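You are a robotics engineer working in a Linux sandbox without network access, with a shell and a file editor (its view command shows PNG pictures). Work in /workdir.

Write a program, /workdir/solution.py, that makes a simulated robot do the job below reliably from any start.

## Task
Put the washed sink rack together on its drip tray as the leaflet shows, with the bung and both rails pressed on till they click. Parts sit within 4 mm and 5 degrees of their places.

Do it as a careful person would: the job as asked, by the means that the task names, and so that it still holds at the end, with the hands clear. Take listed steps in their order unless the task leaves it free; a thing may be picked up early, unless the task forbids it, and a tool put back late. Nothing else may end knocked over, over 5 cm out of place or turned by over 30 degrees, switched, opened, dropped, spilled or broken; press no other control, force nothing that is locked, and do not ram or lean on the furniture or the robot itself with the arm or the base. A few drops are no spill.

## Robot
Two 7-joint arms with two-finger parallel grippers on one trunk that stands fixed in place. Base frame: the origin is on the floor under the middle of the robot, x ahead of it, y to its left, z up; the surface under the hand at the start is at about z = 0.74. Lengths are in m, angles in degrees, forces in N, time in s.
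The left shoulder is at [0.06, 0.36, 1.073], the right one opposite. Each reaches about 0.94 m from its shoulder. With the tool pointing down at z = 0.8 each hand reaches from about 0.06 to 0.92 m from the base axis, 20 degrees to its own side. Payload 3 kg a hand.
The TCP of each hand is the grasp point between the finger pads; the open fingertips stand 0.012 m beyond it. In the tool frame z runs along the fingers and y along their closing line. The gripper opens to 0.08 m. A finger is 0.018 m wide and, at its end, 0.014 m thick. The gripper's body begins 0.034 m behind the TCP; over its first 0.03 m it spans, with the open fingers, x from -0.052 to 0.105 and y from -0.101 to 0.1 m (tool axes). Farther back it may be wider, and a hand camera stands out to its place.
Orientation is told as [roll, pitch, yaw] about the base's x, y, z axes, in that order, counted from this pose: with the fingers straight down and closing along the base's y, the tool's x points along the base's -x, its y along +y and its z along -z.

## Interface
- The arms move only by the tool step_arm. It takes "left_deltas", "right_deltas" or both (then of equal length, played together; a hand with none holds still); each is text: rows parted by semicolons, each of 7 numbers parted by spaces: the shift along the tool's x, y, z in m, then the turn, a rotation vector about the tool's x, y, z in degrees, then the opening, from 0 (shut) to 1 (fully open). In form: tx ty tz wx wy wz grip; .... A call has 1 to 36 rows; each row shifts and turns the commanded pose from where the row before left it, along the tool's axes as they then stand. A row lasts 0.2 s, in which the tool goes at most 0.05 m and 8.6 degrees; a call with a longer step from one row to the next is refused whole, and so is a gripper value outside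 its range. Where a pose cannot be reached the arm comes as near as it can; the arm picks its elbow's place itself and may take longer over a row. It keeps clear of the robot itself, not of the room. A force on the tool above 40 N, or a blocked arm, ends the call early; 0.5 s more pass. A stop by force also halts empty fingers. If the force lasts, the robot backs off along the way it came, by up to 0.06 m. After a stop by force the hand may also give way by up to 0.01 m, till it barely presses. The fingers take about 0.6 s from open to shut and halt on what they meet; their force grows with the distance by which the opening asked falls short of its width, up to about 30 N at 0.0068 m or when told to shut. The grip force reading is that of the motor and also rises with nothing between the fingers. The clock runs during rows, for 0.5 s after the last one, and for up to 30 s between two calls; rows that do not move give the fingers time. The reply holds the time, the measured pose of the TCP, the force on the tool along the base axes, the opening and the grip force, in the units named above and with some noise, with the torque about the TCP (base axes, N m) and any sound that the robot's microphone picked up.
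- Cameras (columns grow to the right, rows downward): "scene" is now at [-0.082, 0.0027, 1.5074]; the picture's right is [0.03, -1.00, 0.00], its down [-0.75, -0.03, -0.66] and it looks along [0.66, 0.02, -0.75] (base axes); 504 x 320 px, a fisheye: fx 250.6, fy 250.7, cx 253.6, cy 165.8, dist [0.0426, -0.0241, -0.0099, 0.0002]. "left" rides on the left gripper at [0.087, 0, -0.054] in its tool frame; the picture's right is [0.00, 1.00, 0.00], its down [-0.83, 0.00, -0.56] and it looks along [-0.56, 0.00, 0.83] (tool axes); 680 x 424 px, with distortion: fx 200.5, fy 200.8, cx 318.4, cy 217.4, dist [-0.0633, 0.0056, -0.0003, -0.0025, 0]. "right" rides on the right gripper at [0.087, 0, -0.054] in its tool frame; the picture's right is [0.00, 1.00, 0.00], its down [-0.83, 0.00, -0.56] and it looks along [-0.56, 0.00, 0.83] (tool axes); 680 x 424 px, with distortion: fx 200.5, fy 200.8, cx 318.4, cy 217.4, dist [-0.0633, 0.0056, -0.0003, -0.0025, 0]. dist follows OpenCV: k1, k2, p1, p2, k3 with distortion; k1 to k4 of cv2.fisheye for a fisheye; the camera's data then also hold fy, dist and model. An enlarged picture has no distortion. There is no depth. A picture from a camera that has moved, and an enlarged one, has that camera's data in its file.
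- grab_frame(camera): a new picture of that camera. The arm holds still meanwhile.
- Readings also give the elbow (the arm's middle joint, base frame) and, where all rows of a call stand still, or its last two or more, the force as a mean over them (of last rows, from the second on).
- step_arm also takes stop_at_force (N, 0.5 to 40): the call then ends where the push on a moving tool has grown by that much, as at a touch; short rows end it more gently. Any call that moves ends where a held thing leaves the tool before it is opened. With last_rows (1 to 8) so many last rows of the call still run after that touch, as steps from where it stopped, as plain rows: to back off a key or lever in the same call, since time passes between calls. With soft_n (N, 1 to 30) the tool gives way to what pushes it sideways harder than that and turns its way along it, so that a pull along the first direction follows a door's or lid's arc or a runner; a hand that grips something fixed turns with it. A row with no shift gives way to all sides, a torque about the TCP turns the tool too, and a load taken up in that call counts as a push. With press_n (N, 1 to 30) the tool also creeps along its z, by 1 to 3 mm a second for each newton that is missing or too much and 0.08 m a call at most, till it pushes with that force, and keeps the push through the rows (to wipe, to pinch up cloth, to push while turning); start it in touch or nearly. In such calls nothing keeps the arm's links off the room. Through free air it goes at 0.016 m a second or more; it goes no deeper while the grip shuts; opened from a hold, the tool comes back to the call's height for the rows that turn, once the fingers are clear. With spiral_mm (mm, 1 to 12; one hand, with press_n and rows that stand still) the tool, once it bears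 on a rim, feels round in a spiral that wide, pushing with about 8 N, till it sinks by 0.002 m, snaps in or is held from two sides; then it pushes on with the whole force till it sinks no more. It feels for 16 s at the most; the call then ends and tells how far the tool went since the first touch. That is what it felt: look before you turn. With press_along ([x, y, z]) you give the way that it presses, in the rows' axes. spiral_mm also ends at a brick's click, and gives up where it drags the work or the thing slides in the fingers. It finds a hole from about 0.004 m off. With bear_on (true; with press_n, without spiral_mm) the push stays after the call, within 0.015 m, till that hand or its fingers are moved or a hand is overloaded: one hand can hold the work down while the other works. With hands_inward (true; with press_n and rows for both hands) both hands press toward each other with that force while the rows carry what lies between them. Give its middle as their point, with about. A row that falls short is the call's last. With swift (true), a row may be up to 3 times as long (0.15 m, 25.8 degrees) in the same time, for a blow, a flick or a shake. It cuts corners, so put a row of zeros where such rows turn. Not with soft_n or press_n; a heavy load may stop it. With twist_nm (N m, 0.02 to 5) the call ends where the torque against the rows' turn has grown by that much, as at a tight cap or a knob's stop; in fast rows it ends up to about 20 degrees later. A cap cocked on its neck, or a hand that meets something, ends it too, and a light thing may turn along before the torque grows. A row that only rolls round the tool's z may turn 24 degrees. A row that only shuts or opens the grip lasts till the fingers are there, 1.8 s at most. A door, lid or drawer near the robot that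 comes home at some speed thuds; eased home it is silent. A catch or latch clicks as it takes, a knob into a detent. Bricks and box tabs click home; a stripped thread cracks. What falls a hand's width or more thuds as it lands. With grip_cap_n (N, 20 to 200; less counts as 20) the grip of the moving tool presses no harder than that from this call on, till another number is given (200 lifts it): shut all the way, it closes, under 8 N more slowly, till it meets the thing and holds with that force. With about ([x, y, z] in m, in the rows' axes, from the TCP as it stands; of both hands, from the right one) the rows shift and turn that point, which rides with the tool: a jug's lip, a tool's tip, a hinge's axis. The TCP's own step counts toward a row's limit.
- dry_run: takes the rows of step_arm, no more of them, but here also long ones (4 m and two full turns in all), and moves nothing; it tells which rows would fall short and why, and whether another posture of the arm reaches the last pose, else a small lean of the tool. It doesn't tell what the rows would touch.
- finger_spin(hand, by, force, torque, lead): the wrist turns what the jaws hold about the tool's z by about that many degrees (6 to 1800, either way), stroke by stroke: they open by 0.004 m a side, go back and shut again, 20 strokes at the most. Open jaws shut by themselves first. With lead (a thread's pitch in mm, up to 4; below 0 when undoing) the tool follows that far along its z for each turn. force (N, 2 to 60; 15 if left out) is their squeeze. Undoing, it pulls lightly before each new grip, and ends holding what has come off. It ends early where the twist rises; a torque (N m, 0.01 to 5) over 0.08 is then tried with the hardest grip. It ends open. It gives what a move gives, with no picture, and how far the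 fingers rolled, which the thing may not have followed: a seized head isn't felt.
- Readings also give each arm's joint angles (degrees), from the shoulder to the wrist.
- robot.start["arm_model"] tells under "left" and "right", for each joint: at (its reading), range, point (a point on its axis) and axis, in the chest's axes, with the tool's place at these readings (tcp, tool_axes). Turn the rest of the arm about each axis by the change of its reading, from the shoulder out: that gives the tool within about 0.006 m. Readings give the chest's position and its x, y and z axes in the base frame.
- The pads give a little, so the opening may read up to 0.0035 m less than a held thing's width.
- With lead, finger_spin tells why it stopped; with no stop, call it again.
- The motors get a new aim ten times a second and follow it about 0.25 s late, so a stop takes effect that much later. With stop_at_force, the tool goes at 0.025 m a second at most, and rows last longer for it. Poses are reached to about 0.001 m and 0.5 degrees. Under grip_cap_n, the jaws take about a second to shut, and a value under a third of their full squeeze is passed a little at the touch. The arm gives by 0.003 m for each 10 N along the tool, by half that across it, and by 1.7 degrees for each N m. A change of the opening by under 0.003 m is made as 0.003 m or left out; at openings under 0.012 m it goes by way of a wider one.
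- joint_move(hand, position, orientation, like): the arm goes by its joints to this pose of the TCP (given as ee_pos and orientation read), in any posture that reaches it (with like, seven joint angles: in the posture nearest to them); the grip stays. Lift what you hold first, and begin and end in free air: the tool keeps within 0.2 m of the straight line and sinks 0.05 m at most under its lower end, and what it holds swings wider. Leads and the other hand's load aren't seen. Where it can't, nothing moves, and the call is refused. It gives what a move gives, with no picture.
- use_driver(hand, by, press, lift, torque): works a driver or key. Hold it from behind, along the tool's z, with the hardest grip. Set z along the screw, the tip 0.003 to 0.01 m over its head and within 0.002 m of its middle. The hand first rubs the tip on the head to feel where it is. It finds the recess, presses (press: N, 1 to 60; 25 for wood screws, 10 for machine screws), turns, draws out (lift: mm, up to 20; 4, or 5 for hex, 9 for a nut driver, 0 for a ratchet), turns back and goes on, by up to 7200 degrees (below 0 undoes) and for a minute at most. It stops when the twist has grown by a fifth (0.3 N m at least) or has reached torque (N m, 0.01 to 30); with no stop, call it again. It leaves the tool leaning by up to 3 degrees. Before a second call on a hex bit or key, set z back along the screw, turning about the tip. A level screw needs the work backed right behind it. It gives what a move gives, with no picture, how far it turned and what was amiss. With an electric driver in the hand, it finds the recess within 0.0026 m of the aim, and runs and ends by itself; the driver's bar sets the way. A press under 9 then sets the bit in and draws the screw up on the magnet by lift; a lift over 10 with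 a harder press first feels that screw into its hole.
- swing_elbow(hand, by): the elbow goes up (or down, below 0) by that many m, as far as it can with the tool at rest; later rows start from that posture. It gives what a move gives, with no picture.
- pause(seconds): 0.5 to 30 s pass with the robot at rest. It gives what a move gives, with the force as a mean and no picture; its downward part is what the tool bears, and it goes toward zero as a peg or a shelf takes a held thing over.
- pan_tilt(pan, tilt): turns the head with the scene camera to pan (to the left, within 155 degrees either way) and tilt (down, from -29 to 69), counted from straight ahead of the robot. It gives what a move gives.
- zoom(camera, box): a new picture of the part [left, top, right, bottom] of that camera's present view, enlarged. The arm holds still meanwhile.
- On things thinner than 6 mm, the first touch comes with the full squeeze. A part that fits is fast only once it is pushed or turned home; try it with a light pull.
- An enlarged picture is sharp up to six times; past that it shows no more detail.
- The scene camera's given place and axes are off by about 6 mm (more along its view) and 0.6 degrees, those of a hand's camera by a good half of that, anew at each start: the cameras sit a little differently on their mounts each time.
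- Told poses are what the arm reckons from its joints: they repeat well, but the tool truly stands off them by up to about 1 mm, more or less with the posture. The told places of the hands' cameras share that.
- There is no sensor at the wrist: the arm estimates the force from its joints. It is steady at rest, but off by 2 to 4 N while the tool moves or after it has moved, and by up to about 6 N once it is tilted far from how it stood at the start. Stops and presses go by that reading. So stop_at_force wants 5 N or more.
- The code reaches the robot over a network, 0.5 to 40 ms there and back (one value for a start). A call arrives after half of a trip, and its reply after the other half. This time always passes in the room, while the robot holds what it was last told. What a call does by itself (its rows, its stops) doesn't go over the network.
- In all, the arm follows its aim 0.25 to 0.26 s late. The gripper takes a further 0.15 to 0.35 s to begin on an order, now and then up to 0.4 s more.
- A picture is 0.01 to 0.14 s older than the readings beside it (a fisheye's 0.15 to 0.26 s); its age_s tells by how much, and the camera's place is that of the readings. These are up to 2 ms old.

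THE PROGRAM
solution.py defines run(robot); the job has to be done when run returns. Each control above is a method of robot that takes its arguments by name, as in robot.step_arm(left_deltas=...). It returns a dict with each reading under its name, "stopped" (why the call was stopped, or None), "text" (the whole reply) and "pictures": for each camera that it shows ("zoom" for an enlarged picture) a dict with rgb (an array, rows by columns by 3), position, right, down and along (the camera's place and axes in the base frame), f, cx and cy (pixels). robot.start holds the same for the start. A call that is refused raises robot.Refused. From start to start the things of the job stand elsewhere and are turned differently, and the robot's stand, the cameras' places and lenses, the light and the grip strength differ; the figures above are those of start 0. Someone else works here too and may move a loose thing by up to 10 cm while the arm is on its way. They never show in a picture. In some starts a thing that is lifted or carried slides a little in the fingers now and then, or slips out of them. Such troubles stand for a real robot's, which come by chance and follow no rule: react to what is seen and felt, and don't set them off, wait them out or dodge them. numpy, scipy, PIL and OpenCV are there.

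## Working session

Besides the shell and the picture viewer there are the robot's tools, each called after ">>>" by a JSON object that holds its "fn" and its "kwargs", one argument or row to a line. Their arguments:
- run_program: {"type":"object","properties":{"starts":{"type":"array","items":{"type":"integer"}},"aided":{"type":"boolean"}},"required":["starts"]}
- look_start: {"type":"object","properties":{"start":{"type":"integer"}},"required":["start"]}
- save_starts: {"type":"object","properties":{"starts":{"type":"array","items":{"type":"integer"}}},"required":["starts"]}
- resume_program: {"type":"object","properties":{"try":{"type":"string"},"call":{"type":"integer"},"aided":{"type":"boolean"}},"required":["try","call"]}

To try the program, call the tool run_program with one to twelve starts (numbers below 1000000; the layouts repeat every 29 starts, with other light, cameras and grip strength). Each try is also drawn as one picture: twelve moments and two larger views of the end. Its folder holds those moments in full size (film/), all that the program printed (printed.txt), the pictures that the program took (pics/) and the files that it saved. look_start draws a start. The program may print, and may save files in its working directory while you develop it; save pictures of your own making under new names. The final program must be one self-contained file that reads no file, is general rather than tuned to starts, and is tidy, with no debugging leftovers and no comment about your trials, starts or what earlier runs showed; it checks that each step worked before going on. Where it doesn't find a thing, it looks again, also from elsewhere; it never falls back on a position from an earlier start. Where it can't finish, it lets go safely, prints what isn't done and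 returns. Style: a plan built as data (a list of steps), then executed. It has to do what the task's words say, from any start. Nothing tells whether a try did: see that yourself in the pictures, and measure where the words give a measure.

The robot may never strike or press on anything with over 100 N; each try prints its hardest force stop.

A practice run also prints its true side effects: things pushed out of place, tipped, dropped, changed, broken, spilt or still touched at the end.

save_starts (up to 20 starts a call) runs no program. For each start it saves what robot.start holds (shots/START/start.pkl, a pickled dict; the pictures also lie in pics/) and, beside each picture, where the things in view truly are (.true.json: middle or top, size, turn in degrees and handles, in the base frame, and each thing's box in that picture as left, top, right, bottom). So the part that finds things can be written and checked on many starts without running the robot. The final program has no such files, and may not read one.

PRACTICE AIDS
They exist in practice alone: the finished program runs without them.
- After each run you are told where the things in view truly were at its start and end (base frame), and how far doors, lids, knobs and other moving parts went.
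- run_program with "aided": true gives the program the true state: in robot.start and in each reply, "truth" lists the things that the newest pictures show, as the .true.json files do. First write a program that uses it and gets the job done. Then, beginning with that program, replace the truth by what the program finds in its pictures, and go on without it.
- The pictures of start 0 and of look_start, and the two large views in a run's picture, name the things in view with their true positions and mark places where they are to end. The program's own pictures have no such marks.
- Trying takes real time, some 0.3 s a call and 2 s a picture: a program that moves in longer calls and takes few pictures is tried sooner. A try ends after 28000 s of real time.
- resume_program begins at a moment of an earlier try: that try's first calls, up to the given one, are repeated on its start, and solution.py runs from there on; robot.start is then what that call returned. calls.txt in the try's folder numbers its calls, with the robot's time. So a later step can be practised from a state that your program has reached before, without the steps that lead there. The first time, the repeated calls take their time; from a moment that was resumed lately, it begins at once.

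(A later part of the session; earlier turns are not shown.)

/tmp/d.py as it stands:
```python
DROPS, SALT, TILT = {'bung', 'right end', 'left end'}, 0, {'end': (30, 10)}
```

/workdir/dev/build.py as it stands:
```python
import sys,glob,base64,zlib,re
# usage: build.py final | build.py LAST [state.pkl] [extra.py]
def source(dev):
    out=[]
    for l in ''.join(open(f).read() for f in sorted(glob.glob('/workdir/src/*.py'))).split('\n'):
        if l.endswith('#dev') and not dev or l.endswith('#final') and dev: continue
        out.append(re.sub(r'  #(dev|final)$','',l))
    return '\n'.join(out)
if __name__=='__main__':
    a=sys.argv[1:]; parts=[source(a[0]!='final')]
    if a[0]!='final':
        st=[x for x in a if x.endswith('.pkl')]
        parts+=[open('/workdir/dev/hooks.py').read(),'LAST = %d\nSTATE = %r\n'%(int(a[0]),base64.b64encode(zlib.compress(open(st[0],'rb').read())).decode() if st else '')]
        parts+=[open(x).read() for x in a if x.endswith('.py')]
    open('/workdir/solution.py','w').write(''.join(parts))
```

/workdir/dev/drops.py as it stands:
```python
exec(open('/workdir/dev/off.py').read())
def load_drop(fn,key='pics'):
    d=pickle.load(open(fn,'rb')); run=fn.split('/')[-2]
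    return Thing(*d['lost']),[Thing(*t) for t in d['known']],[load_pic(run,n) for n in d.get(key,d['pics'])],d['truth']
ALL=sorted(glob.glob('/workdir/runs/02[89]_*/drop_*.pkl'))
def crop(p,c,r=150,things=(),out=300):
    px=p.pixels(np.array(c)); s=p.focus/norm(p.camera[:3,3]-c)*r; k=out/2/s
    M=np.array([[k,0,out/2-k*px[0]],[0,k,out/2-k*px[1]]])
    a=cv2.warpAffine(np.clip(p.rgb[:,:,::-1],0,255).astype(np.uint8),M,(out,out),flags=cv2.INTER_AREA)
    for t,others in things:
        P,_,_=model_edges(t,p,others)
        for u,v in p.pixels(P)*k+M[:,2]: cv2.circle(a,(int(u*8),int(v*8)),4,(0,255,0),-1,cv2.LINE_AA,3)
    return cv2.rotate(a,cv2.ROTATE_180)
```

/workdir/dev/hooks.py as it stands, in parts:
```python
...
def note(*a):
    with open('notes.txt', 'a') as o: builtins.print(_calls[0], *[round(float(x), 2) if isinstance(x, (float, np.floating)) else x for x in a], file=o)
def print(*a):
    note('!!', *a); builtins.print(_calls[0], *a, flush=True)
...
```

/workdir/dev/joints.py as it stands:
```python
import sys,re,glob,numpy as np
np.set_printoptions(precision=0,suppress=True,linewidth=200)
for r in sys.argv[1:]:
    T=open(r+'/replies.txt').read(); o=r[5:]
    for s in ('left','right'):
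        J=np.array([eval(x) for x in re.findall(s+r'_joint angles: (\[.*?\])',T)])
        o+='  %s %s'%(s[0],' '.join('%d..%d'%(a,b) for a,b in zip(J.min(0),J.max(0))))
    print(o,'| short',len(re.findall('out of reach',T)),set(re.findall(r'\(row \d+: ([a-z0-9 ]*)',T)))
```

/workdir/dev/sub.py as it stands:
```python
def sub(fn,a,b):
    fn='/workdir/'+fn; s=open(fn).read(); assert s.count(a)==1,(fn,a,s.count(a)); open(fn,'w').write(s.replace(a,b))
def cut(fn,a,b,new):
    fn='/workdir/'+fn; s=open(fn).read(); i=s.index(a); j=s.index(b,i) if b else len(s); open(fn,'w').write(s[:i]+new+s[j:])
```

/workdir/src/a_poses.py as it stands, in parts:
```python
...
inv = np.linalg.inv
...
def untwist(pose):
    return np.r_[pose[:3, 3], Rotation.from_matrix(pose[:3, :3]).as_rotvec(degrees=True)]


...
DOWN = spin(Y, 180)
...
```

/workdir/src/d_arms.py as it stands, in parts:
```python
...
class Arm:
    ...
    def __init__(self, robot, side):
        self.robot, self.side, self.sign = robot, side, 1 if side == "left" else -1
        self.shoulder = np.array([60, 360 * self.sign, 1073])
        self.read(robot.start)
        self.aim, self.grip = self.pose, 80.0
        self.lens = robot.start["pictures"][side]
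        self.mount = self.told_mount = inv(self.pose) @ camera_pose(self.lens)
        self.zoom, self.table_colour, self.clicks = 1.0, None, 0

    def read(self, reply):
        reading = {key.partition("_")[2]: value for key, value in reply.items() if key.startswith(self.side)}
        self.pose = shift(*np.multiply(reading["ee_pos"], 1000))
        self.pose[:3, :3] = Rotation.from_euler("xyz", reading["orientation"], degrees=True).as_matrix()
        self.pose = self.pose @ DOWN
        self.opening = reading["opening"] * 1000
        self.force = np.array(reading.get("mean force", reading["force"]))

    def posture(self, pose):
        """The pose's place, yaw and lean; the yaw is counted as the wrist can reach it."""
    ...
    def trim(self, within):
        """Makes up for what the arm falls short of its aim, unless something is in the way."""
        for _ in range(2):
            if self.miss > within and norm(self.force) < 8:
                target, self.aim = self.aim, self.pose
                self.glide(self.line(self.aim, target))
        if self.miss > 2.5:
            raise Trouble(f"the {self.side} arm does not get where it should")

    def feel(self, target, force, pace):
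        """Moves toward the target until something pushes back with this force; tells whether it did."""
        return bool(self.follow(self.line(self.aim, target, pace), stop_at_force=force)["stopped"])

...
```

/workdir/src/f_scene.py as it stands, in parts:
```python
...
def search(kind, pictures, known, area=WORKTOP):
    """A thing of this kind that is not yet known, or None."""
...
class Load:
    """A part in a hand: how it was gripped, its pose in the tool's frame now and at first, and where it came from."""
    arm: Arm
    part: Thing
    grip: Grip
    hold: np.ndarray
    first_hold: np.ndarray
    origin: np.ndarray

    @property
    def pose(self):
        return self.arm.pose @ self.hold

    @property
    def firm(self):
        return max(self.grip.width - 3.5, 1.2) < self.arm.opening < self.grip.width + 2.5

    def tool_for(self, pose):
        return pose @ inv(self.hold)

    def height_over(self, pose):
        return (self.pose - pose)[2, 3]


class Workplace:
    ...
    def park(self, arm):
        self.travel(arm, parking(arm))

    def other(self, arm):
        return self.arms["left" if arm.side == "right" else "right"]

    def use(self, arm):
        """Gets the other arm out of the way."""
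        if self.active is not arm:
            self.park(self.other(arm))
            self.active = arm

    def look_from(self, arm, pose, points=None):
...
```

```bash
cd /workdir && python3 - <<'E'
exec(open('/workdir/dev/sub.py').read())
sub('src/d_arms.py','''        if self.miss > 2.5:
            raise Trouble''','''        if self.miss > 2.5:
            self.aim = self.pose
            raise Trouble''')
sub('src/d_arms.py','''        self.force = np.array(reading.get("mean force", reading["force"]))
''','''        self.force = np.array(reading.get("mean force", reading["force"]))
        self.joints = reading["joint angles"]
''')
sub('src/d_arms.py','''        self.aim, self.grip = self.pose, 80.0
''','''        self.aim, self.grip, self.easy_joints = self.pose, 80.0, self.joints
''')
sub('src/d_arms.py','''    def feel(self, target, force, pace):''','''    @property
    def wound_up(self):
        """The shoulder's first and third joints can turn against each other toward their ends."""
        return min(abs(self.joints[0]), abs(self.joints[2])) > 80

    def unwind(self):
        """Takes an easy posture for the tool's pose; there has to be free air all round."""
        orientation = Rotation.from_matrix((self.aim @ DOWN)[:3, :3]).as_euler("xyz", degrees=True)
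        self.read(self.robot.joint_move(hand=self.side, position=(self.aim[:3, 3] / 1000).tolist(),
                                        orientation=orientation.tolist(), like=self.easy_joints))
        note("UNWOUND", self.side, self.joints, untwist(inv(self.pose) @ self.aim))  #dev
        self.aim = self.pose

    def feel(self, target, force, pace):''')
sub('src/f_scene.py','''        """Gets the other arm out of the way."""
        if self.active is not arm:
            self.park(self.other(arm))
            self.active = arm
''','''        """Gets the other arm out of the way, and both out of awkward postures."""
        if self.active is not arm:
            self.park(self.other(arm))
            self.active = arm
        for each in self.arms.values():
            if each.wound_up:
                self.park(each)
                each.unwind()
''')
E
python3 - <<'E'
import re,glob,numpy as np
for r in sorted(glob.glob('/workdir/runs/02[4-7]_*'))+sorted(glob.glob('/workdir/runs/03[12]_*')):
    try: T=open(r+'/replies.txt').read()
    except: continue
    o=r[14:]
    for s in ('left','right'):
        J=np.array([eval(x) for x in re.findall(s+r'_joint angles: (\[.*?\])',T)])
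        m=np.minimum(abs(J[:,0]),abs(J[:,2])); k=m.argmax()
        o+='  %s %3d (n>80: %3d, max j1 %3d j3 %3d)'%(s[0],m[k],(m>80).sum(),abs(J[:,0]).max(),abs(J[:,2]).max())
    print(o)
E
ls runs/032_start7 runs/032_start10 runs/032_start18 | grep state; grep -n '!!' runs/032_start{7,10,18,1}/notes.txt
```

```text
024_start10  l  95 (n>80:  68, max j1  95 j3 114)  r  24 (n>80:   0, max j1  40 j3  42)
024_start11  l  94 (n>80:  74, max j1  94 j3 114)  r 112 (n>80:   3, max j1 112 j3 128)
024_start12  l 100 (n>80:  69, max j1 100 j3 117)  r  17 (n>80:   0, max j1  38 j3  24)
024_start13  l 106 (n>80:  66, max j1 106 j3 123)  r  18 (n>80:   0, max j1  31 j3  26)
024_start14  l 111 (n>80:  70, max j1 111 j3 127)  r  22 (n>80:   0, max j1  44 j3  28)
024_start5  l  42 (n>80:   0, max j1  67 j3  43)  r  46 (n>80:   0, max j1  47 j3  61)
025_start15  l  40 (n>80:   0, max j1  64 j3  41)  r  37 (n>80:   0, max j1  47 j3  51)
025_start16  l  67 (n>80:   0, max j1  82 j3  67)  r  32 (n>80:   0, max j1  40 j3  36)
025_start17  l  59 (n>80:   0, max j1  73 j3  59)  r  21 (n>80:   0, max j1  33 j3  30)
025_start18  l  70 (n>80:   0, max j1  85 j3  70)  r  51 (n>80:   0, max j1  54 j3  58)
025_start19  l 100 (n>80:  67, max j1 100 j3 118)  r  19 (n>80:   0, max j1  33 j3  28)
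025_start5  l  41 (n>80:   0, max j1  56 j3  54)  r  52 (n>80:   0, max j1  58 j3  68)
026_start29  l   8 (n>80:   0, max j1  30 j3  11)  r  12 (n>80:   0, max j1  30 j3  27)
026_start30  l  73 (n>80:   0, max j1  83 j3  73)  r  12 (n>80:   0, max j1  35 j3  25)
026_start31  l   7 (n>80:   0, max j1  29 j3  11)  r   9 (n>80:   0, max j1  33 j3  23)
026_start32  l   7 (n>80:   0, max j1  28 j3  11)  r  11 (n>80:   0, max j1  33 j3  25)
026_start33  l   6 (n>80:   0, max j1  28 j3  11)  r  12 (n>80:   0, max j1  31 j3  27)
026_start34  l  55 (n>80:   0, max j1  61 j3  55)  r  43 (n>80:   0, max j1  43 j3  53)
026_start35  l  11 (n>80:   0, max j1  33 j3  14)  r  12 (n>80:   0, max j1  31 j3  26)
026_start36  l   6 (n>80:   0, max j1  27 j3  12)  r  11 (n>80:   0, max j1  31 j3  25)
026_start37  l   8 (n>80:   0, max j1  29 j3  10)  r   9 (n>80:   0, max j1  33 j3  23)
026_start38  l   9 (n>80:   0, max j1  31 j3  12)  r  11 (n>80:   0, max j1  31 j3  25)
026_start39  l   9 (n>80:   0, max j1  31 j3  12)  r  10 (n>80:   0, max j1  33 j3  24)
026_start40  l   7 (n>80:   0, max j1  29 j3  10)  r  12 (n>80:   0, max j1  31 j3  26)
027_start41  l 104 (n>80:  69, max j1 104 j3 121)  r  36 (n>80:   0, max j1  43 j3  42)
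027_start42  l 103 (n>80:  73, max j1 103 j3 120)  r  18 (n>80:   0, max j1  32 j3  25)
027_start43  l  64 (n>80:   0, max j1  74 j3  64)  r  29 (n>80:   0, max j1  54 j3  37)
027_start44  l  43 (n>80:   0, max j1  64 j3  55)  r  24 (n>80:   0, max j1  41 j3  42)
027_start45  l  65 (n>80:   0, max j1  80 j3  65)  r  27 (n>80:   0, max j1  38 j3  30)
027_start46  l  67 (n>80:   0, max j1  80 j3  67)  r  21 (n>80:   0, max j1  33 j3  30)
031_start0  l  77 (n>80:   0, max j1  90 j3  77)  r  29 (n>80:   0, max j1  34 j3  43)
031_start1  l  37 (n>80:   0, max j1  43 j3  53)  r  11 (n>80:   0, max j1  35 j3  24)
031_start11  l  94 (n>80:  44, max j1  94 j3 113)  r  15 (n>80:   0, max j1  40 j3  27)
031_start14  l  25 (n>80:   0, max j1  45 j3  50)  r  23 (n>80:   0, max j1  40 j3  28)
031_start3  l  39 (n>80:   0, max j1  53 j3  39)  r  19 (n>80:   0, max j1  38 j3  36)
031_start8  l  29 (n>80:   0, max j1  52 j3  48)  r  21 (n>80:   0, max j1  44 j3  35)
032_start1  l  12 (n>80:   0, max j1  33 j3  27)  r  21 (n>80:   0, max j1  42 j3  29)
032_start10  l  30 (n>80:   0, max j1  43 j3  36)  r 138 (n>80:  93, max j1 148 j3 147)
032_start18  l 127 (n>80:  34, max j1 140 j3 127)  r  32 (n>80:   0, max j1  45 j3  32)
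032_start7  l  93 (n>80:  24, max j1  93 j3 113)  r 139 (n>80:  51, max j1 150 j3 161)
state_00_call22.pkl
state_00_call50.pkl
state_01_call101.pkl
state_01_call130.pkl
state_02_call150.pkl
state_02_call179.pkl
state_03_call212.pkl
state_00_call22.pkl
state_00_call49.pkl
state_01_call97.pkl
state_00_call22.pkl
state_00_call49.pkl
state_01_call109.pkl
state_01_call80.pkl
state_02_call161.pkl
runs/032_start7/notes.txt:33:35 !! bung: let fall on purpose
runs/032_start7/notes.txt:81:95 !! right end: let fall on purpose
runs/032_start7/notes.txt:141:175 !! left end: let fall on purpose
runs/032_start7/notes.txt:142:179 !! left end: the right arm does not get where it should
runs/032_start7/notes.txt:143:182 !! left end: the right arm does not get where it should
runs/032_start7/notes.txt:144:185 !! left end: the right arm does not get where it should
runs/032_start7/notes.txt:145:188 !! left end: the right arm does not get where it should
runs/032_start7/notes.txt:146:188 !! Traceback (most recent call last):
runs/032_start7/notes.txt:157:188 !! real 509 placed 2
runs/032_start10/notes.txt:33:35 !! bung: let fall on purpose
runs/032_start10/notes.txt:100:116 !! right end: let fall on purpose
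runs/032_start10/notes.txt:138:164 !! left end: let fall on purpose
runs/032_start10/notes.txt:162:212 !! real 519 placed 3
runs/032_start18/notes.txt:35:35 !! bung: let fall on purpose
runs/032_start18/notes.txt:98:110 !! right end: let fall on purpose
runs/032_start18/notes.txt:99:114 !! right end: the right arm does not get where it should
runs/032_start18/notes.txt:100:117 !! right end: the right arm does not get where it should
runs/032_start18/notes.txt:101:120 !! right end: the right arm does not get where it should
runs/032_start18/notes.txt:102:123 !! right end: the right arm does not get where it should
runs/032_start18/notes.txt:103:123 !! Traceback (most recent call last):
runs/032_start18/notes.txt:114:123 !! real 319 placed 1
runs/032_start1/notes.txt:34:35 !! bung: let fall on purpose
runs/032_start1/notes.txt:81:95 !! right end: let fall on purpose
runs/032_start1/notes.txt:82:99 !! right end: the right arm does not get where it should
runs/032_start1/notes.txt:83:102 !! right end: the right arm does not get where it should
runs/032_start1/notes.txt:84:105 !! right end: the right arm does not get where it should
runs/032_start1/notes.txt:85:108 !! right end: the right arm does not get where it should
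runs/032_start1/notes.txt:86:108 !! Traceback (most recent call last):
runs/032_start1/notes.txt:97:108 !! real 292 placed 1
```

```bash
cd /workdir && python3 - <<'E'
import re,glob,numpy as np
for r,s in (('runs/027_start41','left'),('runs/024_start11','right'),('runs/032_start10','right'),('runs/032_start18','left')):
    T=open(r+'/replies.txt').read()
    print(r,[l.strip() for l in open(r+'/notes.txt') if '==' in l][-7:])
    last=None
    for m in re.finditer(r'^(\d+) (\w+).*\n(.*)',T,re.M):
        j=re.search(s+r'_joint angles: (\[.*?\])',m[3]); p=re.search(s+r'_ee_pos: (\[.*?\])',m[3]); o=re.search(s+r'_orientation: (\[.*?\])',m[3])
        if j:
            J=np.array(eval(j[1]))
            if min(abs(J[0]),abs(J[2]))>60 and (last is None or np.abs(J-last)[[0,2]].max()>12): print('  ',m[1],J.round(),p[1],o[1]); last=J
E
```

```text
runs/027_start41 ['245 == rod 7', '264 == left rail', '285 == right rail', '307 == left hoop', '353 == right hoop', '375 == holder', '395 == divider']
   265 [ 93.  27. -74. 129.  35.  49. -93.] [0.5528, 0.1746, 0.9341] [-0.1, 0.2, -89.1]
   308 [ 104.   31. -122.  143.   31.   58.  -38.] [0.4795, 0.4692, 1.0211] [0.1, -0.4, 0.1]
runs/024_start11 ['231 == rod 7', '252 == left rail', '274 == right rail', '295 == left hoop', '344 == right hoop', '367 == holder', '387 == divider']
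   409 [ 112.   25. -129.  143.   24.   55.  -33.] [0.4798, -0.4697, 1.0162] [0.4, -0.1, 0.0]
runs/032_start10 ['22 == bung', '101 == right end', '150 == left end']
   89 [-141.   26.  128.  143.  -24.   56.    4.] [0.4797, -0.4703, 1.0188] [0.0, -0.2, 0.0]
   114 [-129.  -82.  120.   51.   32.   66.    8.] [0.8086, -0.1137, 0.8224] [-30.4, -7.2, 11.4]
   123 [-142.  -64.  137.   47.   39.   80.  -97.] [0.8055, -0.1005, 0.9478] [0.0, 0.0, 104.0]
   129 [-138.  -70.  118.   47.   56.   84.   29.] [0.8149, -0.1339, 0.9484] [0.0, -0.2, -27.9]
   140 [-126.  -80.  123.   50.   58.   64.   12.] [0.7759, 0.0214, 0.8181] [-0.1, -8.3, 0.3]
   151 [-140.  -53.  138.   69.   35.   71. -188.] [0.7921, -0.1864, 0.9471] [-0.4, 0.1, -174.3]
   162 [-120.  -67.  124.   86.   26.   41. -178.] [0.7836, -0.1853, 0.8482] [30.3, 13.9, -166.0]
   167 [-126.  -68.  108.   69.   62.   81.   10.] [0.7856, -0.177, 0.947] [-1.1, -1.8, -20.2]
   182 [-146.  -83.  117.   46.   66.   76.   -7.] [0.8389, -0.225, 0.8099] [0.2, 0.1, -0.1]
   189 [-106.  -27.  122.  110.   70.   68. -174.] [0.602, -0.0295, 1.0055] [-34.5, -19.0, 163.0]
   198 [-141.   25.  128.  143.  -23.   55.    2.] [0.4815, -0.4724, 1.0178] [0.4, -0.1, 0.5]
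runs/032_start18 ['22 == bung', '97 == right end', "_dump(job, i); note('==', PLAN[i].name); job.do(PLAN[i])"]
   85 [-140.   26.  127.  143.  -25.   56.    4.] [0.4806, 0.4708, 1.0206] [-0.1, 0.0, -0.1]
```

```bash
cd /workdir && echo "DROPS, SALT, TILT = {'bung','right end','rod 2','rod 6','left rail'}, 1, {}" > /tmp/d.py; python3 dev/build.py 12 dev/x_droptest.py /tmp/d.py; python3 -c "import ast;ast.parse(open('solution.py').read())"
```

```text
(no output)
```

>>> {"fn": "run_program", "kwargs": {
  "starts": [0,1,3,10],
  "aided": true
}}

```text
start 0: the program ran to its end; ended at 906 s after 366 calls; force stops 1, the hardest at 40 N; side effects: sr end0 is still touched; picture: runs/033_start0/film.png
truly, at the start (base frame, m): rack end middle [0.783, -0.142, 0.77], turned -88.0 degrees; rack end middle [0.785, -0.186, 0.77], turned 90.0 degrees; rack rod middle [0.691, 0.464, 0.759], turned 166.0 degrees; rack rod middle [0.722, 0.456, 0.759], turned 166.0 degrees; rack rod middle [0.753, 0.448, 0.759], turned 166.0 degrees; rack rod middle [0.784, 0.44, 0.759], turned 166.0 degrees; rack rod middle [0.815, 0.432, 0.759], turned 166.0 degrees; rack rod middle [0.846, 0.424, 0.759], turned 166.0 degrees; rack rod middle [0.877, 0.416, 0.759], turned 166.0 degrees; plate hoop middle [0.936, -0.243, 0.778], turned -83.0 degrees; plate hoop middle [0.941, -0.283, 0.778], turned -83.0 degrees; chopstick holder middle [0.743, -0.258, 0.785], turned -93.0 degrees; cross divider middle [0.717, -0.366, 0.792], turned -99.0 degrees; drain bung middle [0.589, -0.198, 0.752], turned -76.0 degrees; clamp rail middle [0.546, 0.204, 0.747], turned -3.0 degrees; clamp rail middle [0.608, 0.033, 0.747], turned 9.0 degrees
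truly, at the end (base frame, m): rack end middle [0.784, 0.13, 0.826], turned -91.0 degrees; rack end middle [0.781, 0.142, 0.775], turned -91.0 degrees; rack rod middle [0.687, 0.508, 0.759], turned 173.0 degrees; rack rod middle [0.72, 0.516, 0.759], turned 173.0 degrees; rack rod middle [0.752, 0.516, 0.759], turned 173.0 degrees; rack rod middle [0.784, 0.515, 0.759], turned 173.0 degrees; rack rod middle [0.817, 0.514, 0.759], turned 173.0 degrees; rack rod middle [0.849, 0.513, 0.759], turned 173.0 degrees; rack rod middle [0.881, 0.513, 0.759], turned 173.0 degrees; plate hoop middle [0.936, -0.243, 0.778], turned -83.0 degrees; plate hoop middle [0.941, -0.283, 0.778], turned -83.0 degrees; chopstick holder middle [0.561, -0.4, 0.785], turned -93.0 degrees; cross divider middle [0.717, -0.366, 0.792], turned -99.0 degrees; drain bung middle [0.719, 0.083, 0.759], turned -94.0 degrees; clamp rail middle [0.546, 0.204, 0.747], turned -3.0 degrees; clamp rail middle [0.608, 0.033, 0.747], turned 9.0 degrees
35 bung: let fall on purpose
70 bung: the bung does not lie in the fingers as it should
130 right end: let fall on purpose
229 right end: the end does not lie in the fingers as it should
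289 right end: the right arm does not get where it should
326 right end: the right arm does not get where it should
366 right end: the right arm does not get where it should
366 Traceback (most recent call last):
  File "solution.py", line 2017, in run
    _dump(job, i); note('==', PLAN[i].name); job.do(PLAN[i])
                                             ~~~~~~^^^^^^^^^
  File "solution.py", line 2048, in _drop_do
    try: _do(job, step)
         ~~~^^^^^^^^^^^
  File "solution.py", line 1937, in do
    raise Trouble(f"the {step.name} failed {TRIES} times")
<run_path>.Trouble: the right end failed 5 times

366 real 836 placed 1

start 1: the program ran to its end; ended at 1141 s after 496 calls; force stops 0; side effects: none; picture: runs/033_start1/film.png
truly, at the start (base frame, m): rack end middle [0.819, -0.124, 0.77], turned -83.0 degrees; rack end middle [0.777, -0.189, 0.77], turned 94.0 degrees; rack rod middle [0.715, 0.458, 0.759], turned -176.0 degrees; rack rod middle [0.746, 0.46, 0.759], turned -176.0 degrees; rack rod middle [0.778, 0.463, 0.759], turned -176.0 degrees; rack rod middle [0.81, 0.465, 0.759], turned -176.0 degrees; rack rod middle [0.842, 0.467, 0.759], turned -176.0 degrees; rack rod middle [0.874, 0.47, 0.759], turned -176.0 degrees; rack rod middle [0.906, 0.472, 0.759], turned -176.0 degrees; plate hoop middle [0.841, -0.303, 0.778], turned -87.0 degrees; plate hoop middle [0.843, -0.343, 0.778], turned -87.0 degrees; chopstick holder middle [0.593, -0.251, 0.785], turned -113.0 degrees; cross divider middle [0.585, -0.34, 0.792], turned -66.0 degrees; drain bung middle [0.711, -0.242, 0.752], turned -98.0 degrees; clamp rail middle [0.613, 0.265, 0.747], turned 0.0 degrees; clamp rail middle [0.557, 0.019, 0.747], turned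 -10.0 degrees
truly, at the end (base frame, m): rack end middle [0.776, 0.019, 0.774], turned -90.0 degrees; rack end middle [0.776, 0.249, 0.774], turned 90.0 degrees; rack rod middle [0.853, 0.133, 0.788], turned 0.0 degrees; rack rod middle [0.827, 0.133, 0.788], turned 0.0 degrees; rack rod middle [0.802, 0.133, 0.788], turned 0.0 degrees; rack rod middle [0.776, 0.133, 0.788], turned 0.0 degrees; rack rod middle [0.75, 0.133, 0.788], turned 0.0 degrees; rack rod middle [0.724, 0.133, 0.788], turned -180.0 degrees; rack rod middle [0.697, 0.133, 0.788], turned 0.0 degrees; plate hoop middle [0.841, -0.303, 0.778], turned -87.0 degrees; plate hoop middle [0.843, -0.343, 0.778], turned -87.0 degrees; chopstick holder middle [0.593, -0.251, 0.785], turned -113.0 degrees; cross divider middle [0.585, -0.34, 0.792], turned -66.0 degrees; drain bung middle [0.755, -0.225, 0.753], turned -72.0 degrees; clamp rail middle [0.776, 0.019, 0.801], turned 90.0 degrees; clamp rail middle [0.776, 0.249, 0.801], turned 90.0 degrees
35 bung: let fall on purpose
61 bung: no hand can get at the bung
77 bung: the right arm does not get where it should
100 bung: the right arm does not get where it should
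130 bung: the right arm does not get where it should
130 GIVEN UP the bung failed 5 times
152 right end: let fall on purpose
263 rod 2: let fall on purpose
370 rod 6: let fall on purpose
439 left rail: let fall on purpose
496 real 1027 placed 12

start 3: the program ran to its end; ended at 1015 s after 455 calls; force stops 0; side effects: none; picture: runs/033_start3/film.png
truly, at the start (base frame, m): rack end middle [0.763, -0.118, 0.77], turned -80.0 degrees; rack end middle [0.773, -0.19, 0.77], turned 93.0 degrees; rack rod middle [0.686, 0.433, 0.759], turned 174.0 degrees; rack rod middle [0.718, 0.429, 0.759], turned 174.0 degrees; rack rod middle [0.75, 0.426, 0.759], turned 174.0 degrees; rack rod middle [0.782, 0.423, 0.759], turned 174.0 degrees; rack rod middle [0.814, 0.419, 0.759], turned 174.0 degrees; rack rod middle [0.845, 0.416, 0.759], turned 174.0 degrees; rack rod middle [0.877, 0.413, 0.759], turned 174.0 degrees; plate hoop middle [0.93, -0.276, 0.778], turned -90.0 degrees; plate hoop middle [0.931, -0.316, 0.778], turned -90.0 degrees; chopstick holder middle [0.822, -0.263, 0.785], turned -96.0 degrees; cross divider middle [0.645, -0.33, 0.792], turned -94.0 degrees; drain bung middle [0.548, -0.169, 0.752], turned -116.0 degrees; clamp rail middle [0.586, 0.214, 0.747], turned 2.0 degrees; clamp rail middle [0.607, -0.002, 0.747], turned -15.0 degrees
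truly, at the end (base frame, m): rack end middle [0.775, 0.017, 0.774], turned -90.0 degrees; rack end middle [0.773, 0.247, 0.774], turned 91.0 degrees; rack rod middle [0.852, 0.132, 0.788], turned 1.0 degrees; rack rod middle [0.826, 0.133, 0.788], turned -179.0 degrees; rack rod middle [0.8, 0.132, 0.788], turned 1.0 degrees; rack rod middle [0.774, 0.132, 0.788], turned 1.0 degrees; rack rod middle [0.748, 0.131, 0.788], turned 1.0 degrees; rack rod middle [0.722, 0.131, 0.788], turned 0.0 degrees; rack rod middle [0.696, 0.131, 0.788], turned 1.0 degrees; plate hoop middle [0.93, -0.276, 0.778], turned -90.0 degrees; plate hoop middle [0.931, -0.316, 0.778], turned -90.0 degrees; chopstick holder middle [0.822, -0.263, 0.785], turned -96.0 degrees; cross divider middle [0.645, -0.33, 0.792], turned -94.0 degrees; drain bung middle [0.716, -0.04, 0.76], turned -93.0 degrees; clamp rail middle [0.775, 0.017, 0.801], turned -90.0 degrees; clamp rail middle [0.773, 0.247, 0.801], turned 91.0 degrees
35 bung: let fall on purpose
82 right end: let fall on purpose
224 rod 2: let fall on purpose
331 rod 6: let fall on purpose
398 left rail: let fall on purpose
455 real 1011 placed 12

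start 10: the program ran to its end; ended at 897 s after 420 calls; force stops 0; side effects: none; picture: runs/033_start10/film.png
truly, at the start (base frame, m): rack end middle [0.823, -0.115, 0.77], turned -83.0 degrees; rack end middle [0.796, -0.186, 0.77], turned 96.0 degrees; rack rod middle [0.646, 0.486, 0.759], turned 162.0 degrees; rack rod middle [0.676, 0.477, 0.759], turned 162.0 degrees; rack rod middle [0.707, 0.467, 0.759], turned 162.0 degrees; rack rod middle [0.737, 0.457, 0.759], turned 162.0 degrees; rack rod middle [0.768, 0.448, 0.759], turned 162.0 degrees; rack rod middle [0.798, 0.438, 0.759], turned 162.0 degrees; rack rod middle [0.829, 0.428, 0.759], turned 162.0 degrees; plate hoop middle [0.919, -0.274, 0.778], turned -80.0 degrees; plate hoop middle [0.926, -0.313, 0.778], turned -80.0 degrees; chopstick holder middle [0.622, -0.239, 0.785], turned -73.0 degrees; cross divider middle [0.731, -0.344, 0.792], turned -111.0 degrees; drain bung middle [0.603, -0.152, 0.752], turned -111.0 degrees; clamp rail middle [0.563, 0.145, 0.747], turned -2.0 degrees; clamp rail middle [0.615, -0.016, 0.747], turned 5.0 degrees
truly, at the end (base frame, m): rack end middle [0.773, 0.019, 0.774], turned -89.0 degrees; rack end middle [0.771, 0.249, 0.774], turned 91.0 degrees; rack rod middle [0.85, 0.135, 0.788], turned 1.0 degrees; rack rod middle [0.824, 0.135, 0.788], turned 1.0 degrees; rack rod middle [0.798, 0.134, 0.788], turned 1.0 degrees; rack rod middle [0.772, 0.134, 0.788], turned 1.0 degrees; rack rod middle [0.746, 0.133, 0.788], turned 1.0 degrees; rack rod middle [0.72, 0.133, 0.788], turned 1.0 degrees; rack rod middle [0.694, 0.133, 0.788], turned 1.0 degrees; plate hoop middle [0.919, -0.274, 0.778], turned -80.0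 degrees; plate hoop middle [0.926, -0.313, 0.778], turned -80.0 degrees; chopstick holder middle [0.622, -0.239, 0.785], turned -73.0 degrees; cross divider middle [0.731, -0.344, 0.792], turned -111.0 degrees; drain bung middle [0.715, -0.038, 0.76], turned -58.0 degrees; clamp rail middle [0.771, 0.249, 0.801], turned 90.0 degrees; clamp rail middle [0.773, 0.019, 0.801], turned -89.0 degrees
34 bung: let fall on purpose
82 right end: let fall on purpose
190 rod 2: let fall on purpose
298 rod 6: let fall on purpose
364 left rail: let fall on purpose
420 real 833 placed 12
```

```bash
cd /workdir && python3 dev/joints.py runs/033*; grep -h UNWOUND runs/033*/notes.txt; sed -n '30,$p' runs/033_start1/notes.txt | grep -v sees | head -60 | cut -c1-220
```

```text
033_start0  l -136..28 -51..63 -9..133 51..144 -161..38 31..73 -82..73  r -7..104 -18..74 -121..23 44..144 -19..98 8..79 -164..77 | short 0 set()
033_start1  l -30..78 -16..86 -61..26 43..144 -38..65 -8..81 -124..71  r -135..33 -17..98 -21..122 46..146 -71..58 -32..79 -203..75 | short 9 {'joint 2', 'joint 6 at its end '}
033_start10  l -27..99 -16..77 -117..21 54..144 -37..58 -23..79 -144..96  r -52..22 -19..77 0..49 47..148 -59..14 35..76 -154..82 | short 0 set()
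033_start3  l -24..75 -16..79 -62..36 46..145 -37..162 -14..81 -193..89  r -38..102 -17..72 -119..36 47..154 -33..162 14..75 -170..80 | short 0 set()
80 UNWOUND left [-6.3, -16.0, -8.3, 143.9, -2.8, 52.0, -12.7] [-0.6  0.  -0.1 -0.1 -0.1 -0.1]
153 UNWOUND right [7.6, -17.0, -22.0, 143.9, -7.7, 52.2, -8.8] [-0.2  0.2  0.1  0.2  0.1  0. ]
353 UNWOUND left [-6.1, -16.0, -8.5, 144.0, -3.0, 51.6, -12.3] [ 0.3 -0.2 -0.3  0.1  0.2  0.1]
209 UNWOUND right [7.5, -17.0, -21.7, 143.8, -7.9, 52.3, -8.7] [ 0.  -0.4  0.2 -0.  -0.1  0.2]
370 UNWOUND left [4.7, -16.7, -19.1, 143.9, -6.8, 52.1, -9.3] [-0.2  0.2  0.1  0.  -0.   0.1]
131 UNWOUND right [-30.8, -16.4, 15.9, 143.9, 5.5, 52.1, -18.9] [ 0.2 -0.4  0.6 -0.1  0.   0. ]
28 before take [ 0.2  0.6  0.7  0.  -0.  -0. ] 0.87 98
31 gripped 25.1 [-0.6 -0.4 -0.2  0.1  0.   0.1] [ 1.   0.9 -0.1]
35 !! bung: let fall on purpose
37 LOST bung [ 712.3 -243.   740. ]
43 rack [-0.3  0.1  0.2] 0.09 [774.6  99.4] 0.76 1348
43   fallen bung [ 750.3 -226.4  754.3] [-0.4  0.4  0.8] [76. 76. 74. 73. 74. 73.] 0.33
49   fallen bung [ 748.8 -228.5  753.7] [-0.5  0.9 -0. ] [105.  88.  81.  81.  78.  82.] 0.56
49 make room end 25.0 7.8 25.0
49 make room end 25.0 25.0 25.0
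49 LOST bung [ 737.5 -233.3  753.7]
55 rack [-0.2  0.  -0.1] 0.03 [774.4  99.4] 0.78 1424
55   fallen bung [ 748.9 -228.7  751.9] [-0.  0.  1.] [72. 76. 68. 71. 72. 67.] 0.37
61   fallen bung [ 748.9 -228.7  753.6] [-0.9  0.5  0. ] [105.  89.  83.  81.  80.  78.] 0.57
61 !! bung: no hand can get at the bung
62 make room end 15.13 8.0 25.0
62 take bung right 15.1 [-5.6  1.5 -2.6] [201.2  18.7  -8.6   0. ] [ 45.1 -74.3  74.2   0. ]
68 before take [ 0.1  0.1 -0.2  0.  -0.  -0. ] 0.85 99
71 gripped 16.7 [ 1.2  1.2 -0.4 -0.1  0.1  0.1] [-0.1  0.4 -0.5]
73 meeting [597.2  -5.7 980.2 -30.4  73.  -50.6   0. ] [584.4  19.4 978.7 -10.5 -73.  -50.6   0. ]
77 !! bung: the right arm does not get where it should
83 down [-0.   0.3 -0.3] [-0.1  1.3  3. ]
86 make room end 15.13 8.0 25.0
86 take bung right 15.1 [-5.6  1.5 -2.6] [201.2  18.7  -8.6   0. ] [ 45.1 -74.3  74.2   0. ]
92 before take [ 0.  -0.3  2.   0.2 -0.1 -0. ] 0.84 96
95 gripped 17.0 [-0.1 -0.8 -0.6 -0.1 -0.1 -0.2] [ 0.4 -0.3  1.4]
96 meeting [597.2  -5.7 980.2 -30.4  73.  -50.6   0. ] [584.4  19.4 978.7 -10.5 -73.  -50.6   0. ]
100 !! bung: the right arm does not get where it should
105 down [-0.2 -0.1 -0. ] [-0.1  0.6  0.3]
108 make room end 17.99 7.95 25.0
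108 take bung right 18.0 [-5.6  1.5 -2.6] [201.   18.6  -8.6   0. ] [ 45.1 -74.3  74.2   0. ]
112 LOST end [ 777.3 -189.2  740. ]
117   offer end [ 782.8 -178.8  740.    -0.    -0.   178.8] 0.78 1.0 668
117   offer end [ 782.8 -178.7  740.    -0.    -0.   178.8] 0.78 1.0 668
117   offer end [ 782.8 -178.7  740.     0.    -0.    -1.3] 0.63 1.0 633
117   offer end [ 808.8 -179.3  740.     0.    -0.   178.8] 0.62 0.93 670
117 make room end 15.09 7.95 25.0
117 take bung right 15.1 [-5.6  1.5 -2.6] [201.   18.6  -8.6   0. ] [ 45.1 -74.3  74.2   0. ]
122 before take [ 1.   1.   2.7  3.9 -2.2 -0. ] 0.81 97
125 gripped 16.5 [ 0.   0.3 -1.  -0.1  0.2  0.1] [ 0.6 -0.2  0.8]
126 meeting [597.2  -5.7 980.2 -30.4  73.  -50.6   0. ] [584.4  19.4 978.7 -10.5 -73.  -50.6   0. ]
130 !! bung: the right arm does not get where it should
130 !! GIVEN UP the bung failed 5 times
136 down [ 0.4 -0.6 -0.4] [-0.3 -0.4  1. ]
139 == right end
139 take end right 2.0 [ 0.  0. 42.] [ 7.2  1.  -7.9  0. ] [ 0.1  0.  -8.   0. ]
145 before take [-0.7  0.1  0.4  0.  -0.   0. ] 0.93 253
148 gripped 23.8 [ 0.3 -0.9  0.7  0.   0.2  0.2] [ 1.7  0.8 -0.4]
152 !! right end: let fall on purpose
154 LOST end [803.8 -99.2 740. ]
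160 rack [0.3 0.1 0. ] -0.05 [774.7  99.5] 0.75 2203
160   fallen end [806.5 -95.7 770. ] [0. 0. 1.] [110. 101.  94.  90.  87.  95.] 0.78
166   fallen end [806.5 -95.7 770.4] [-0.  0.  1.] [115. 111.  97.  99.  84.  87.] 0.79
166 take end right 1.1 [-12.2   0.   36.1] [ 5.5  0.9 -8.   0. ] [ 0.  0. -8.  0.]
171 before take [-0.7 -0.2  0.3  0.  -0.  -0. ] 0.89 255
174 gripped 23.8 [ 0.3 -0.4  0.6  0.   0.1  0.4] [-0.5 -0.6 -0.3]
177 in hand [ 0.1 -0.2 -0.4 -0.3 -0.1 -0.3] 0.86 158
177 rack [-1.  -0.3  0.8] -0.08 [773.8  99.2] 0.81 483
177 base [-0.  0.  0.] -0.0 0.81 483
181 down [ 0.7 -0.  -0. ] [0.8 0.6 1.5]
185 rack [-0.1  0.2  0.8] -0.04 [773.8  99.4] 0.79 328
```

```bash
cd /workdir && sed -n '30,$p' runs/033_start0/notes.txt | grep -v 'sees\|offer' | cut -c1-200 | head -120
```

```text
28 before take [-0.9 -0.3  0.5  0.  -0.  -0. ] 0.8 99
31 gripped 25.1 [ 0.  -0.8  0.5 -0.1  0.1 -0.1] [ 0.2  1.1 -0.1]
35 !! bung: let fall on purpose
37 LOST bung [715.4 -37.  740. ]
43 rack [-0.5 -0.7  0.2] 0.02 [774.6  99.6] 0.71 2425
43   fallen bung [741.8 -32.3 756.7] [-0.1 -0.1  1. ] [78. 73. 72. 75. 75. 60.] 0.35
49   fallen bung [741.9 -30.8 757.5] [-1.   0.1 -0. ] [100.  75.  75.  73.  77.  72.] 0.62
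49 take bung left 20.7 [-5.6  1.5 12.4] [-31.5 -14.9  -8.2   0. ] [  -5.    -9.1 -104.6    0. ]
55 before take [ 0.2  0.7 -0.4 -0.2  0.  -0. ] 0.71 89
58 gripped 24.2 [-2.  -0.8 -4.3 -0.  -0.4  0.3] [-1.1  1.2  9.6]
59 meeting [593.2  -9.4 987.3 -95.2 -41.4 -56.8   0. ] [596.7 -23.  989.2  59.8  70.1  -4.8   0. ]
61 in hand [-1.8  0.3  0.9 -1.2  1.3  0. ] 0.6 59
65 gripped 25.5 [ 0.3 -0.7  0.3 -0.2  0.1  0. ] [ 1.9 -0.6  1.9]
70 in hand [ 0.1 -0.1 -0.5  0.1 -0.2  0. ] 0.41 57
70 !! bung: the bung does not lie in the fingers as it should
74 down [0.4 0.2 6.4] [0.2 0.5 2.1]
75 down [-0.1  0.6  6.3] [-0.9  1.   4.6]
78 take bung right 0.3 [-0.  -0.  22.5] [90.  0. -0.  0.] [90.  0. -0.  0.]
80 UNWOUND left [-6.3, -16.0, -8.3, 143.9, -2.8, 52.0, -12.7] [-0.6  0.  -0.1 -0.1 -0.1 -0.1]
84 LOST bung [714.7 -37.4 747.2]
90 rack [ 1.6 -0.2  0.4] 0.01 [776.3  99.5] 0.69 2406
90   fallen bung [714.4 -38.  768.4] [-0.1 -0.1  1. ] [90. 88. 85. 83. 77. 59.] 0.41
96   fallen bung [715.  -38.1 769.2] [ 0.1 -0.2  1. ] [102.  97.  92.  90.  91.  89.] 0.48
96 take bung right 0.2 [-0.   0.  22.5] [ 36.8  -2.1 -12.1   0. ] [90.  0. -0.  0.]
101 before take [-0.8  0.6  0.   0.  -0.   0.1] 0.57 93
104 gripped 25.3 [-0.7 -0.2  1.3 -0.   0.   0.2] [-1.8  2.5  0.4]
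107 in hand [-1.3  0.1  1.1 -1.6  0.6 -0. ] 0.58 56
107 rack [ 0.3 -1.6  1.1] 0.35 [775.7  98.2] 0.76 207
107 base [-0. -0.  0.] 0.01 0.76 207
112 down [0.5 0.3 7.3] [-1.7  2.5  1.6]
113    heard: snap
113 pressed [ 2.1 -0.1 -1.1] 1
117 rack [ 1.  -2.2  1.4] 0.02 [776.7  96. ] 0.77 90
117 after [0.  0.1 0.1 0.  0.  0. ] 0.76 85
117 == right end
117 take end right 3.7 [-26.  -0.  48.] [-0.2  0.  -0.   0. ] [180.4   0.   -0.    0. ]
123 before take [ 0.5  0.   0.3  0.   0.  -0. ] 0.95 254
126 gripped 23.8 [ 0.5 -0.3  0.3  0.2  0.1  0. ] [-0.2  2.1  0.1]
129    heard: thud
130 !! right end: let fall on purpose
132 LOST end [776.4  15.8 740. ]
138 rack [0.4 1.3 0.3] -0.02 [777.1  97.3] 0.62 2465
138   fallen end [777.5  23.3 776.1] [-0.  -0.3  0.9] [52. 53. 51. 48. 48. 52.] 0.3
150 search end [780.6  16.3 740. ] 1 0.8 0.31 1227
150 search end [970.2 126.3 740. ] -118 0.39 0.16 220
150 search end [684.9  20.8 740. ] -89 0.29 0.17 1261
150 search end [ 982.2 -107.1  740. ] -167 0.23 0.23 531
153 UNWOUND right [7.6, -17.0, -22.0, 143.9, -7.7, 52.2, -8.8] [-0.2  0.2  0.1  0.2  0.1  0. ]
161 search end [778.4  17.8 740. ] 0 0.84 0.34 1012
161 search end [946.4  88.6 740. ] -130 0.35 0.19 409
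161 search end [ 975.  -142.6  740. ] -36 0.45 0.37 157
161 search end [929.9 -42.3 740. ] 168 0.47 0.33 434
175 search end [781.1  22.2 740. ] 0 0.81 0.34 1216
175 search end [969.  132.9 740. ] 48 0.39 0.23 397
175 search end [682.   52.3 740. ] -90 0.29 0.2 1130
175 search end [ 990.7 -101.4  740. ] -169 0.27 0.23 358
184 search end [780.4  17.4 740. ] 0 0.84 0.34 971
184 search end [945.3  93.6 740. ] -130 0.38 0.2 412
184 search end [ 981.3 -146.8  740. ] -36 0.48 0.42 97
184 search end [934.7 -40.2 740. ] 168 0.49 0.36 364
184 make room holder 9.65 1.06 0.03
184 take holder right 0.0 [ 0.  0. 77.] [-3.5 -0.  -0.   0. ] [-3.5 -0.  -0.   0. ]
190 before take [ 0.7 -0.1  0.4 -0.  -0.  -0. ] 0.55 251
193 gripped 49.7 [ 0.5  0.8  0.7 -0.3 -0.   0.4] [0.9 0.9 0.5]
196 in hand [ 1.1  0.1 -0.8  0.3 -0.5 -0.1] 0.69 221
200 down [1.5 0.  1. ] [-0.1  1.5  1.2]
203 take end right 1.1 [-12.2   0.   36.1] [ 1.9  0.3 -8.   0. ] [ 0.4  0.1 -8.   0. ]
208 before take [-0.7 -0.3  0.2  0.  -0.  -0.1] 0.92 254
211 gripped 24.0 [-0.5  0.3 -0.1 -0.4  0.  -0. ] [ 0.5 -0.3 -0.9]
214 in hand [ 0.3  0.1 -0.8  0.1 -0.6  0. ] 0.86 159
214 rack [-0.8 -5.3 -0.2] -0.54 [777.  92.] 0.21 533
214 base [0.1 0.2 0.2] 0.0 0.17 394
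218 down [-0.3  0.3 26.1] [-0.2 -0.1  2.5]
219 down [-0.   0.3 24.1] [0.1 0.8 2.1]
219 SAGGED 12.48
219 RETRY
222 in hand [ -1.3  -0.1 -12.7  -0.    6.    0. ] 0.87 155
222 rack [-1.1  3.1  1.8] 0.6 [775.1 100.4] 0.19 420
222 base [-0.   0.1  0.1] -0.02 0.14 358
225 down [ 0.3  0.3 25.4] [1.2 0.4 2.3]
226 down [ 0.6  0.7 24. ] [-0.3 -0.2  1.4]
226 SAGGED 12.35
226 RETRY
229 in hand [4.4 0.2 0.3 0.3 2.2 0.2] 0.28 189
229 !! right end: the end does not lie in the fingers as it should
234 down [1.7 0.3 0.4] [-0.5  0.8  4. ]
237 take end right 1.1 [-12.2   0.   36.1] [ 1.7  0.2 -8.   0. ] [ 0.4  0.1 -8.   0. ]
239 LOST tray [777.1  97.3 740. ]
250 take end right 2.0 [-11.3  -0.   36.2] [181.9   0.5 -16.    0. ] [180.2   0.1 -16.    0. ]
256 before take [ 0.1 -0.   0.6  0.   0.   0. ] 0.83 266
259 gripped 23.8 [ 0.  -0.5 -1.   0.  -0.  -0.2] [ 1.3 -1.   3.5]
262 in hand [ 0.8  0.1 -1.1 -0.   0.6  0.1] 0.81 157
262 rack [ 0.7 -3.6  0.7] -1.1 [779.3 144.5] 0.25 566
262 base [ 0.6 -0.  -0.4] -0.17 0.1 481
265 down [-0.8  0.8 26.8] [0.  0.4 1.5]
266 down [-0.3  0.9 25.9] [1.5 0.  2.5]
266 SAGGED 14.31
266 RETRY
269 in hand [  1.1   0.  -15.    0.3  -4.1  -0.2] 0.79 161
269 rack [ 0.1 -3.   0.5] -1.22 [778.9 145.1] 0.25 620
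269 base [-0.1  0.   0. ] -0.02 0.1 530
272 down [-0.5  0.7 26.4] [ 0.  -0.5  2.4]
273 down [-0.7  0.6 24.7] [-0.1  0.4  2.2]
273 SAGGED 13.08
273 RETRY
276 in hand [  1.5   0.  -13.9  -0.1  -6.3   0. ] 0.64 167
276 rack [ 0.6 -3.5  0.5] -1.08 [779.2 144.5] 0.24 627
276 base [-0.   0.   0.2] -0.01 0.1 532
279 down [-0.7  0.  27.5] [ 0.6 -0.8  1.6]
280 down [ 0.3  0.1 26.1] [ 1.9 -1.1  2.9]
280 SAGGED 14.53
280 RETRY
283 in hand [  0.7   0.  -15.    0.1  -2.8  -0. ] 0.64 166
283 rack [ 0.7 -3.6  0.6] -1.06 [779.2 144.5] 0.23 655
283 base [ 0.2 -0.1  0.2] -0.05 0.08 559
286 down [-0.7  0.1 27.8] [ 2.  -0.9  2.2]
287 down [-0.7  0.2 27.7] [ 1.4 -1.3  3.1]
287 SAGGED 16.12
287 RETRY
289 !! right end: the right arm does not get where it should
```

```bash
cd /workdir && ls runs/033_start0 | grep '^o_1[2-4]'; ls runs/033_start0/pics | grep '^13'; cat dev/mont.py | head -30; cat dev/t_fall.py | head -60
```

```text
o_120.jpg
o_122.jpg
o_123.jpg
o_138.jpg
131_zoom.json
131_zoom.png
import sys,cv2,numpy as np
# usage: mont.py out cols [r180] files...
out=sys.argv[1]; cols=int(sys.argv[2]); fs=sys.argv[3:]
rot=False; sc=1
while fs[0] in('r180',) or fs[0].startswith('x='):
    if fs[0]=='r180': rot=True
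    else: sc=float(fs[0][2:])
    fs=fs[1:]
ims=[cv2.imread(f) for f in fs]
if rot: ims=[cv2.rotate(i,cv2.ROTATE_180) for i in ims]
if sc!=1: ims=[cv2.resize(i,None,fx=sc,fy=sc,interpolation=cv2.INTER_AREA if sc<1 else cv2.INTER_CUBIC) for i in ims]
H=max(i.shape[0] for i in ims);W=max(i.shape[1] for i in ims)
rows=(len(ims)+cols-1)//cols
M=np.zeros((rows*H,cols*W,3),np.uint8)
for k,i in enumerate(ims):
    y,x=k//cols*H,k%cols*W
    M[y:y+i.shape[0],x:x+i.shape[1]]=i
    cv2.putText(M,fs[k].split('/')[-1][:22],(x+3,y+14),0,.45,(0,255,255),1)
cv2.imwrite(out,M)
exec(open('/workdir/dev/drops.py').read())
K={'rack end':'end','rack rod':'rod','plate hoop':'hoop','chopstick holder':'holder','cross divider':'divider','drain bung':'bung','clamp rail':'rail'}
def true_new(tr,known,kind):
    c={tuple(t['centre']):t for T in tr for t in (T or []) if K.get(t['name'])==kind}
    return [t for k,t in c.items() if all(norm(u.middle-np.array(k)*1000)>4 for u in known if u.kind==kind)]
def note(*a): L.append(a)
def report(th,T):
    if not th or not T: return 'none %s'%L[-1][4]
    t=min(T,key=lambda t:norm(np.array(t['centre'])*1000-th.middle))
    return '%d err %s tilt %d/%s'%(L[-1][4].max(),(th.middle-np.array(t['centre'])*1000).round(1),np.degrees(np.arccos(th.pose[2,0 if th.kind=='rod' else 2])),t['tilt'])
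L=[]
for fn in [f for f in ALL if not sys.argv[1:] or any(re.search(a,f) for a in sys.argv[1:])]:
    lost,known,P,tr=load_drop(fn); t0=time.time(); T=true_new(tr,known,lost.kind)
    th=search_fallen(lost.kind,P[:3],lost.middle,np.geomspace(25,110,14),known); r=report(th,T)+' %.0fs'%(time.time()-t0)
    if '029' in fn and th:
        th=search_fallen(lost.kind,load_drop(fn,'close')[2],th.middle,(3,5,8,12),known); r+=' | '+report(th,T)
    print(fn[-22:-4],lost.kind,r,flush=True)
    if th: pickle.dump((th.kind,th.pose,[(t.kind,t.pose) for t in known]),open('/tmp/fallen_%s_%s.pkl'%(fn.split('/')[-2],fn[-6:-4]),'wb'))
```

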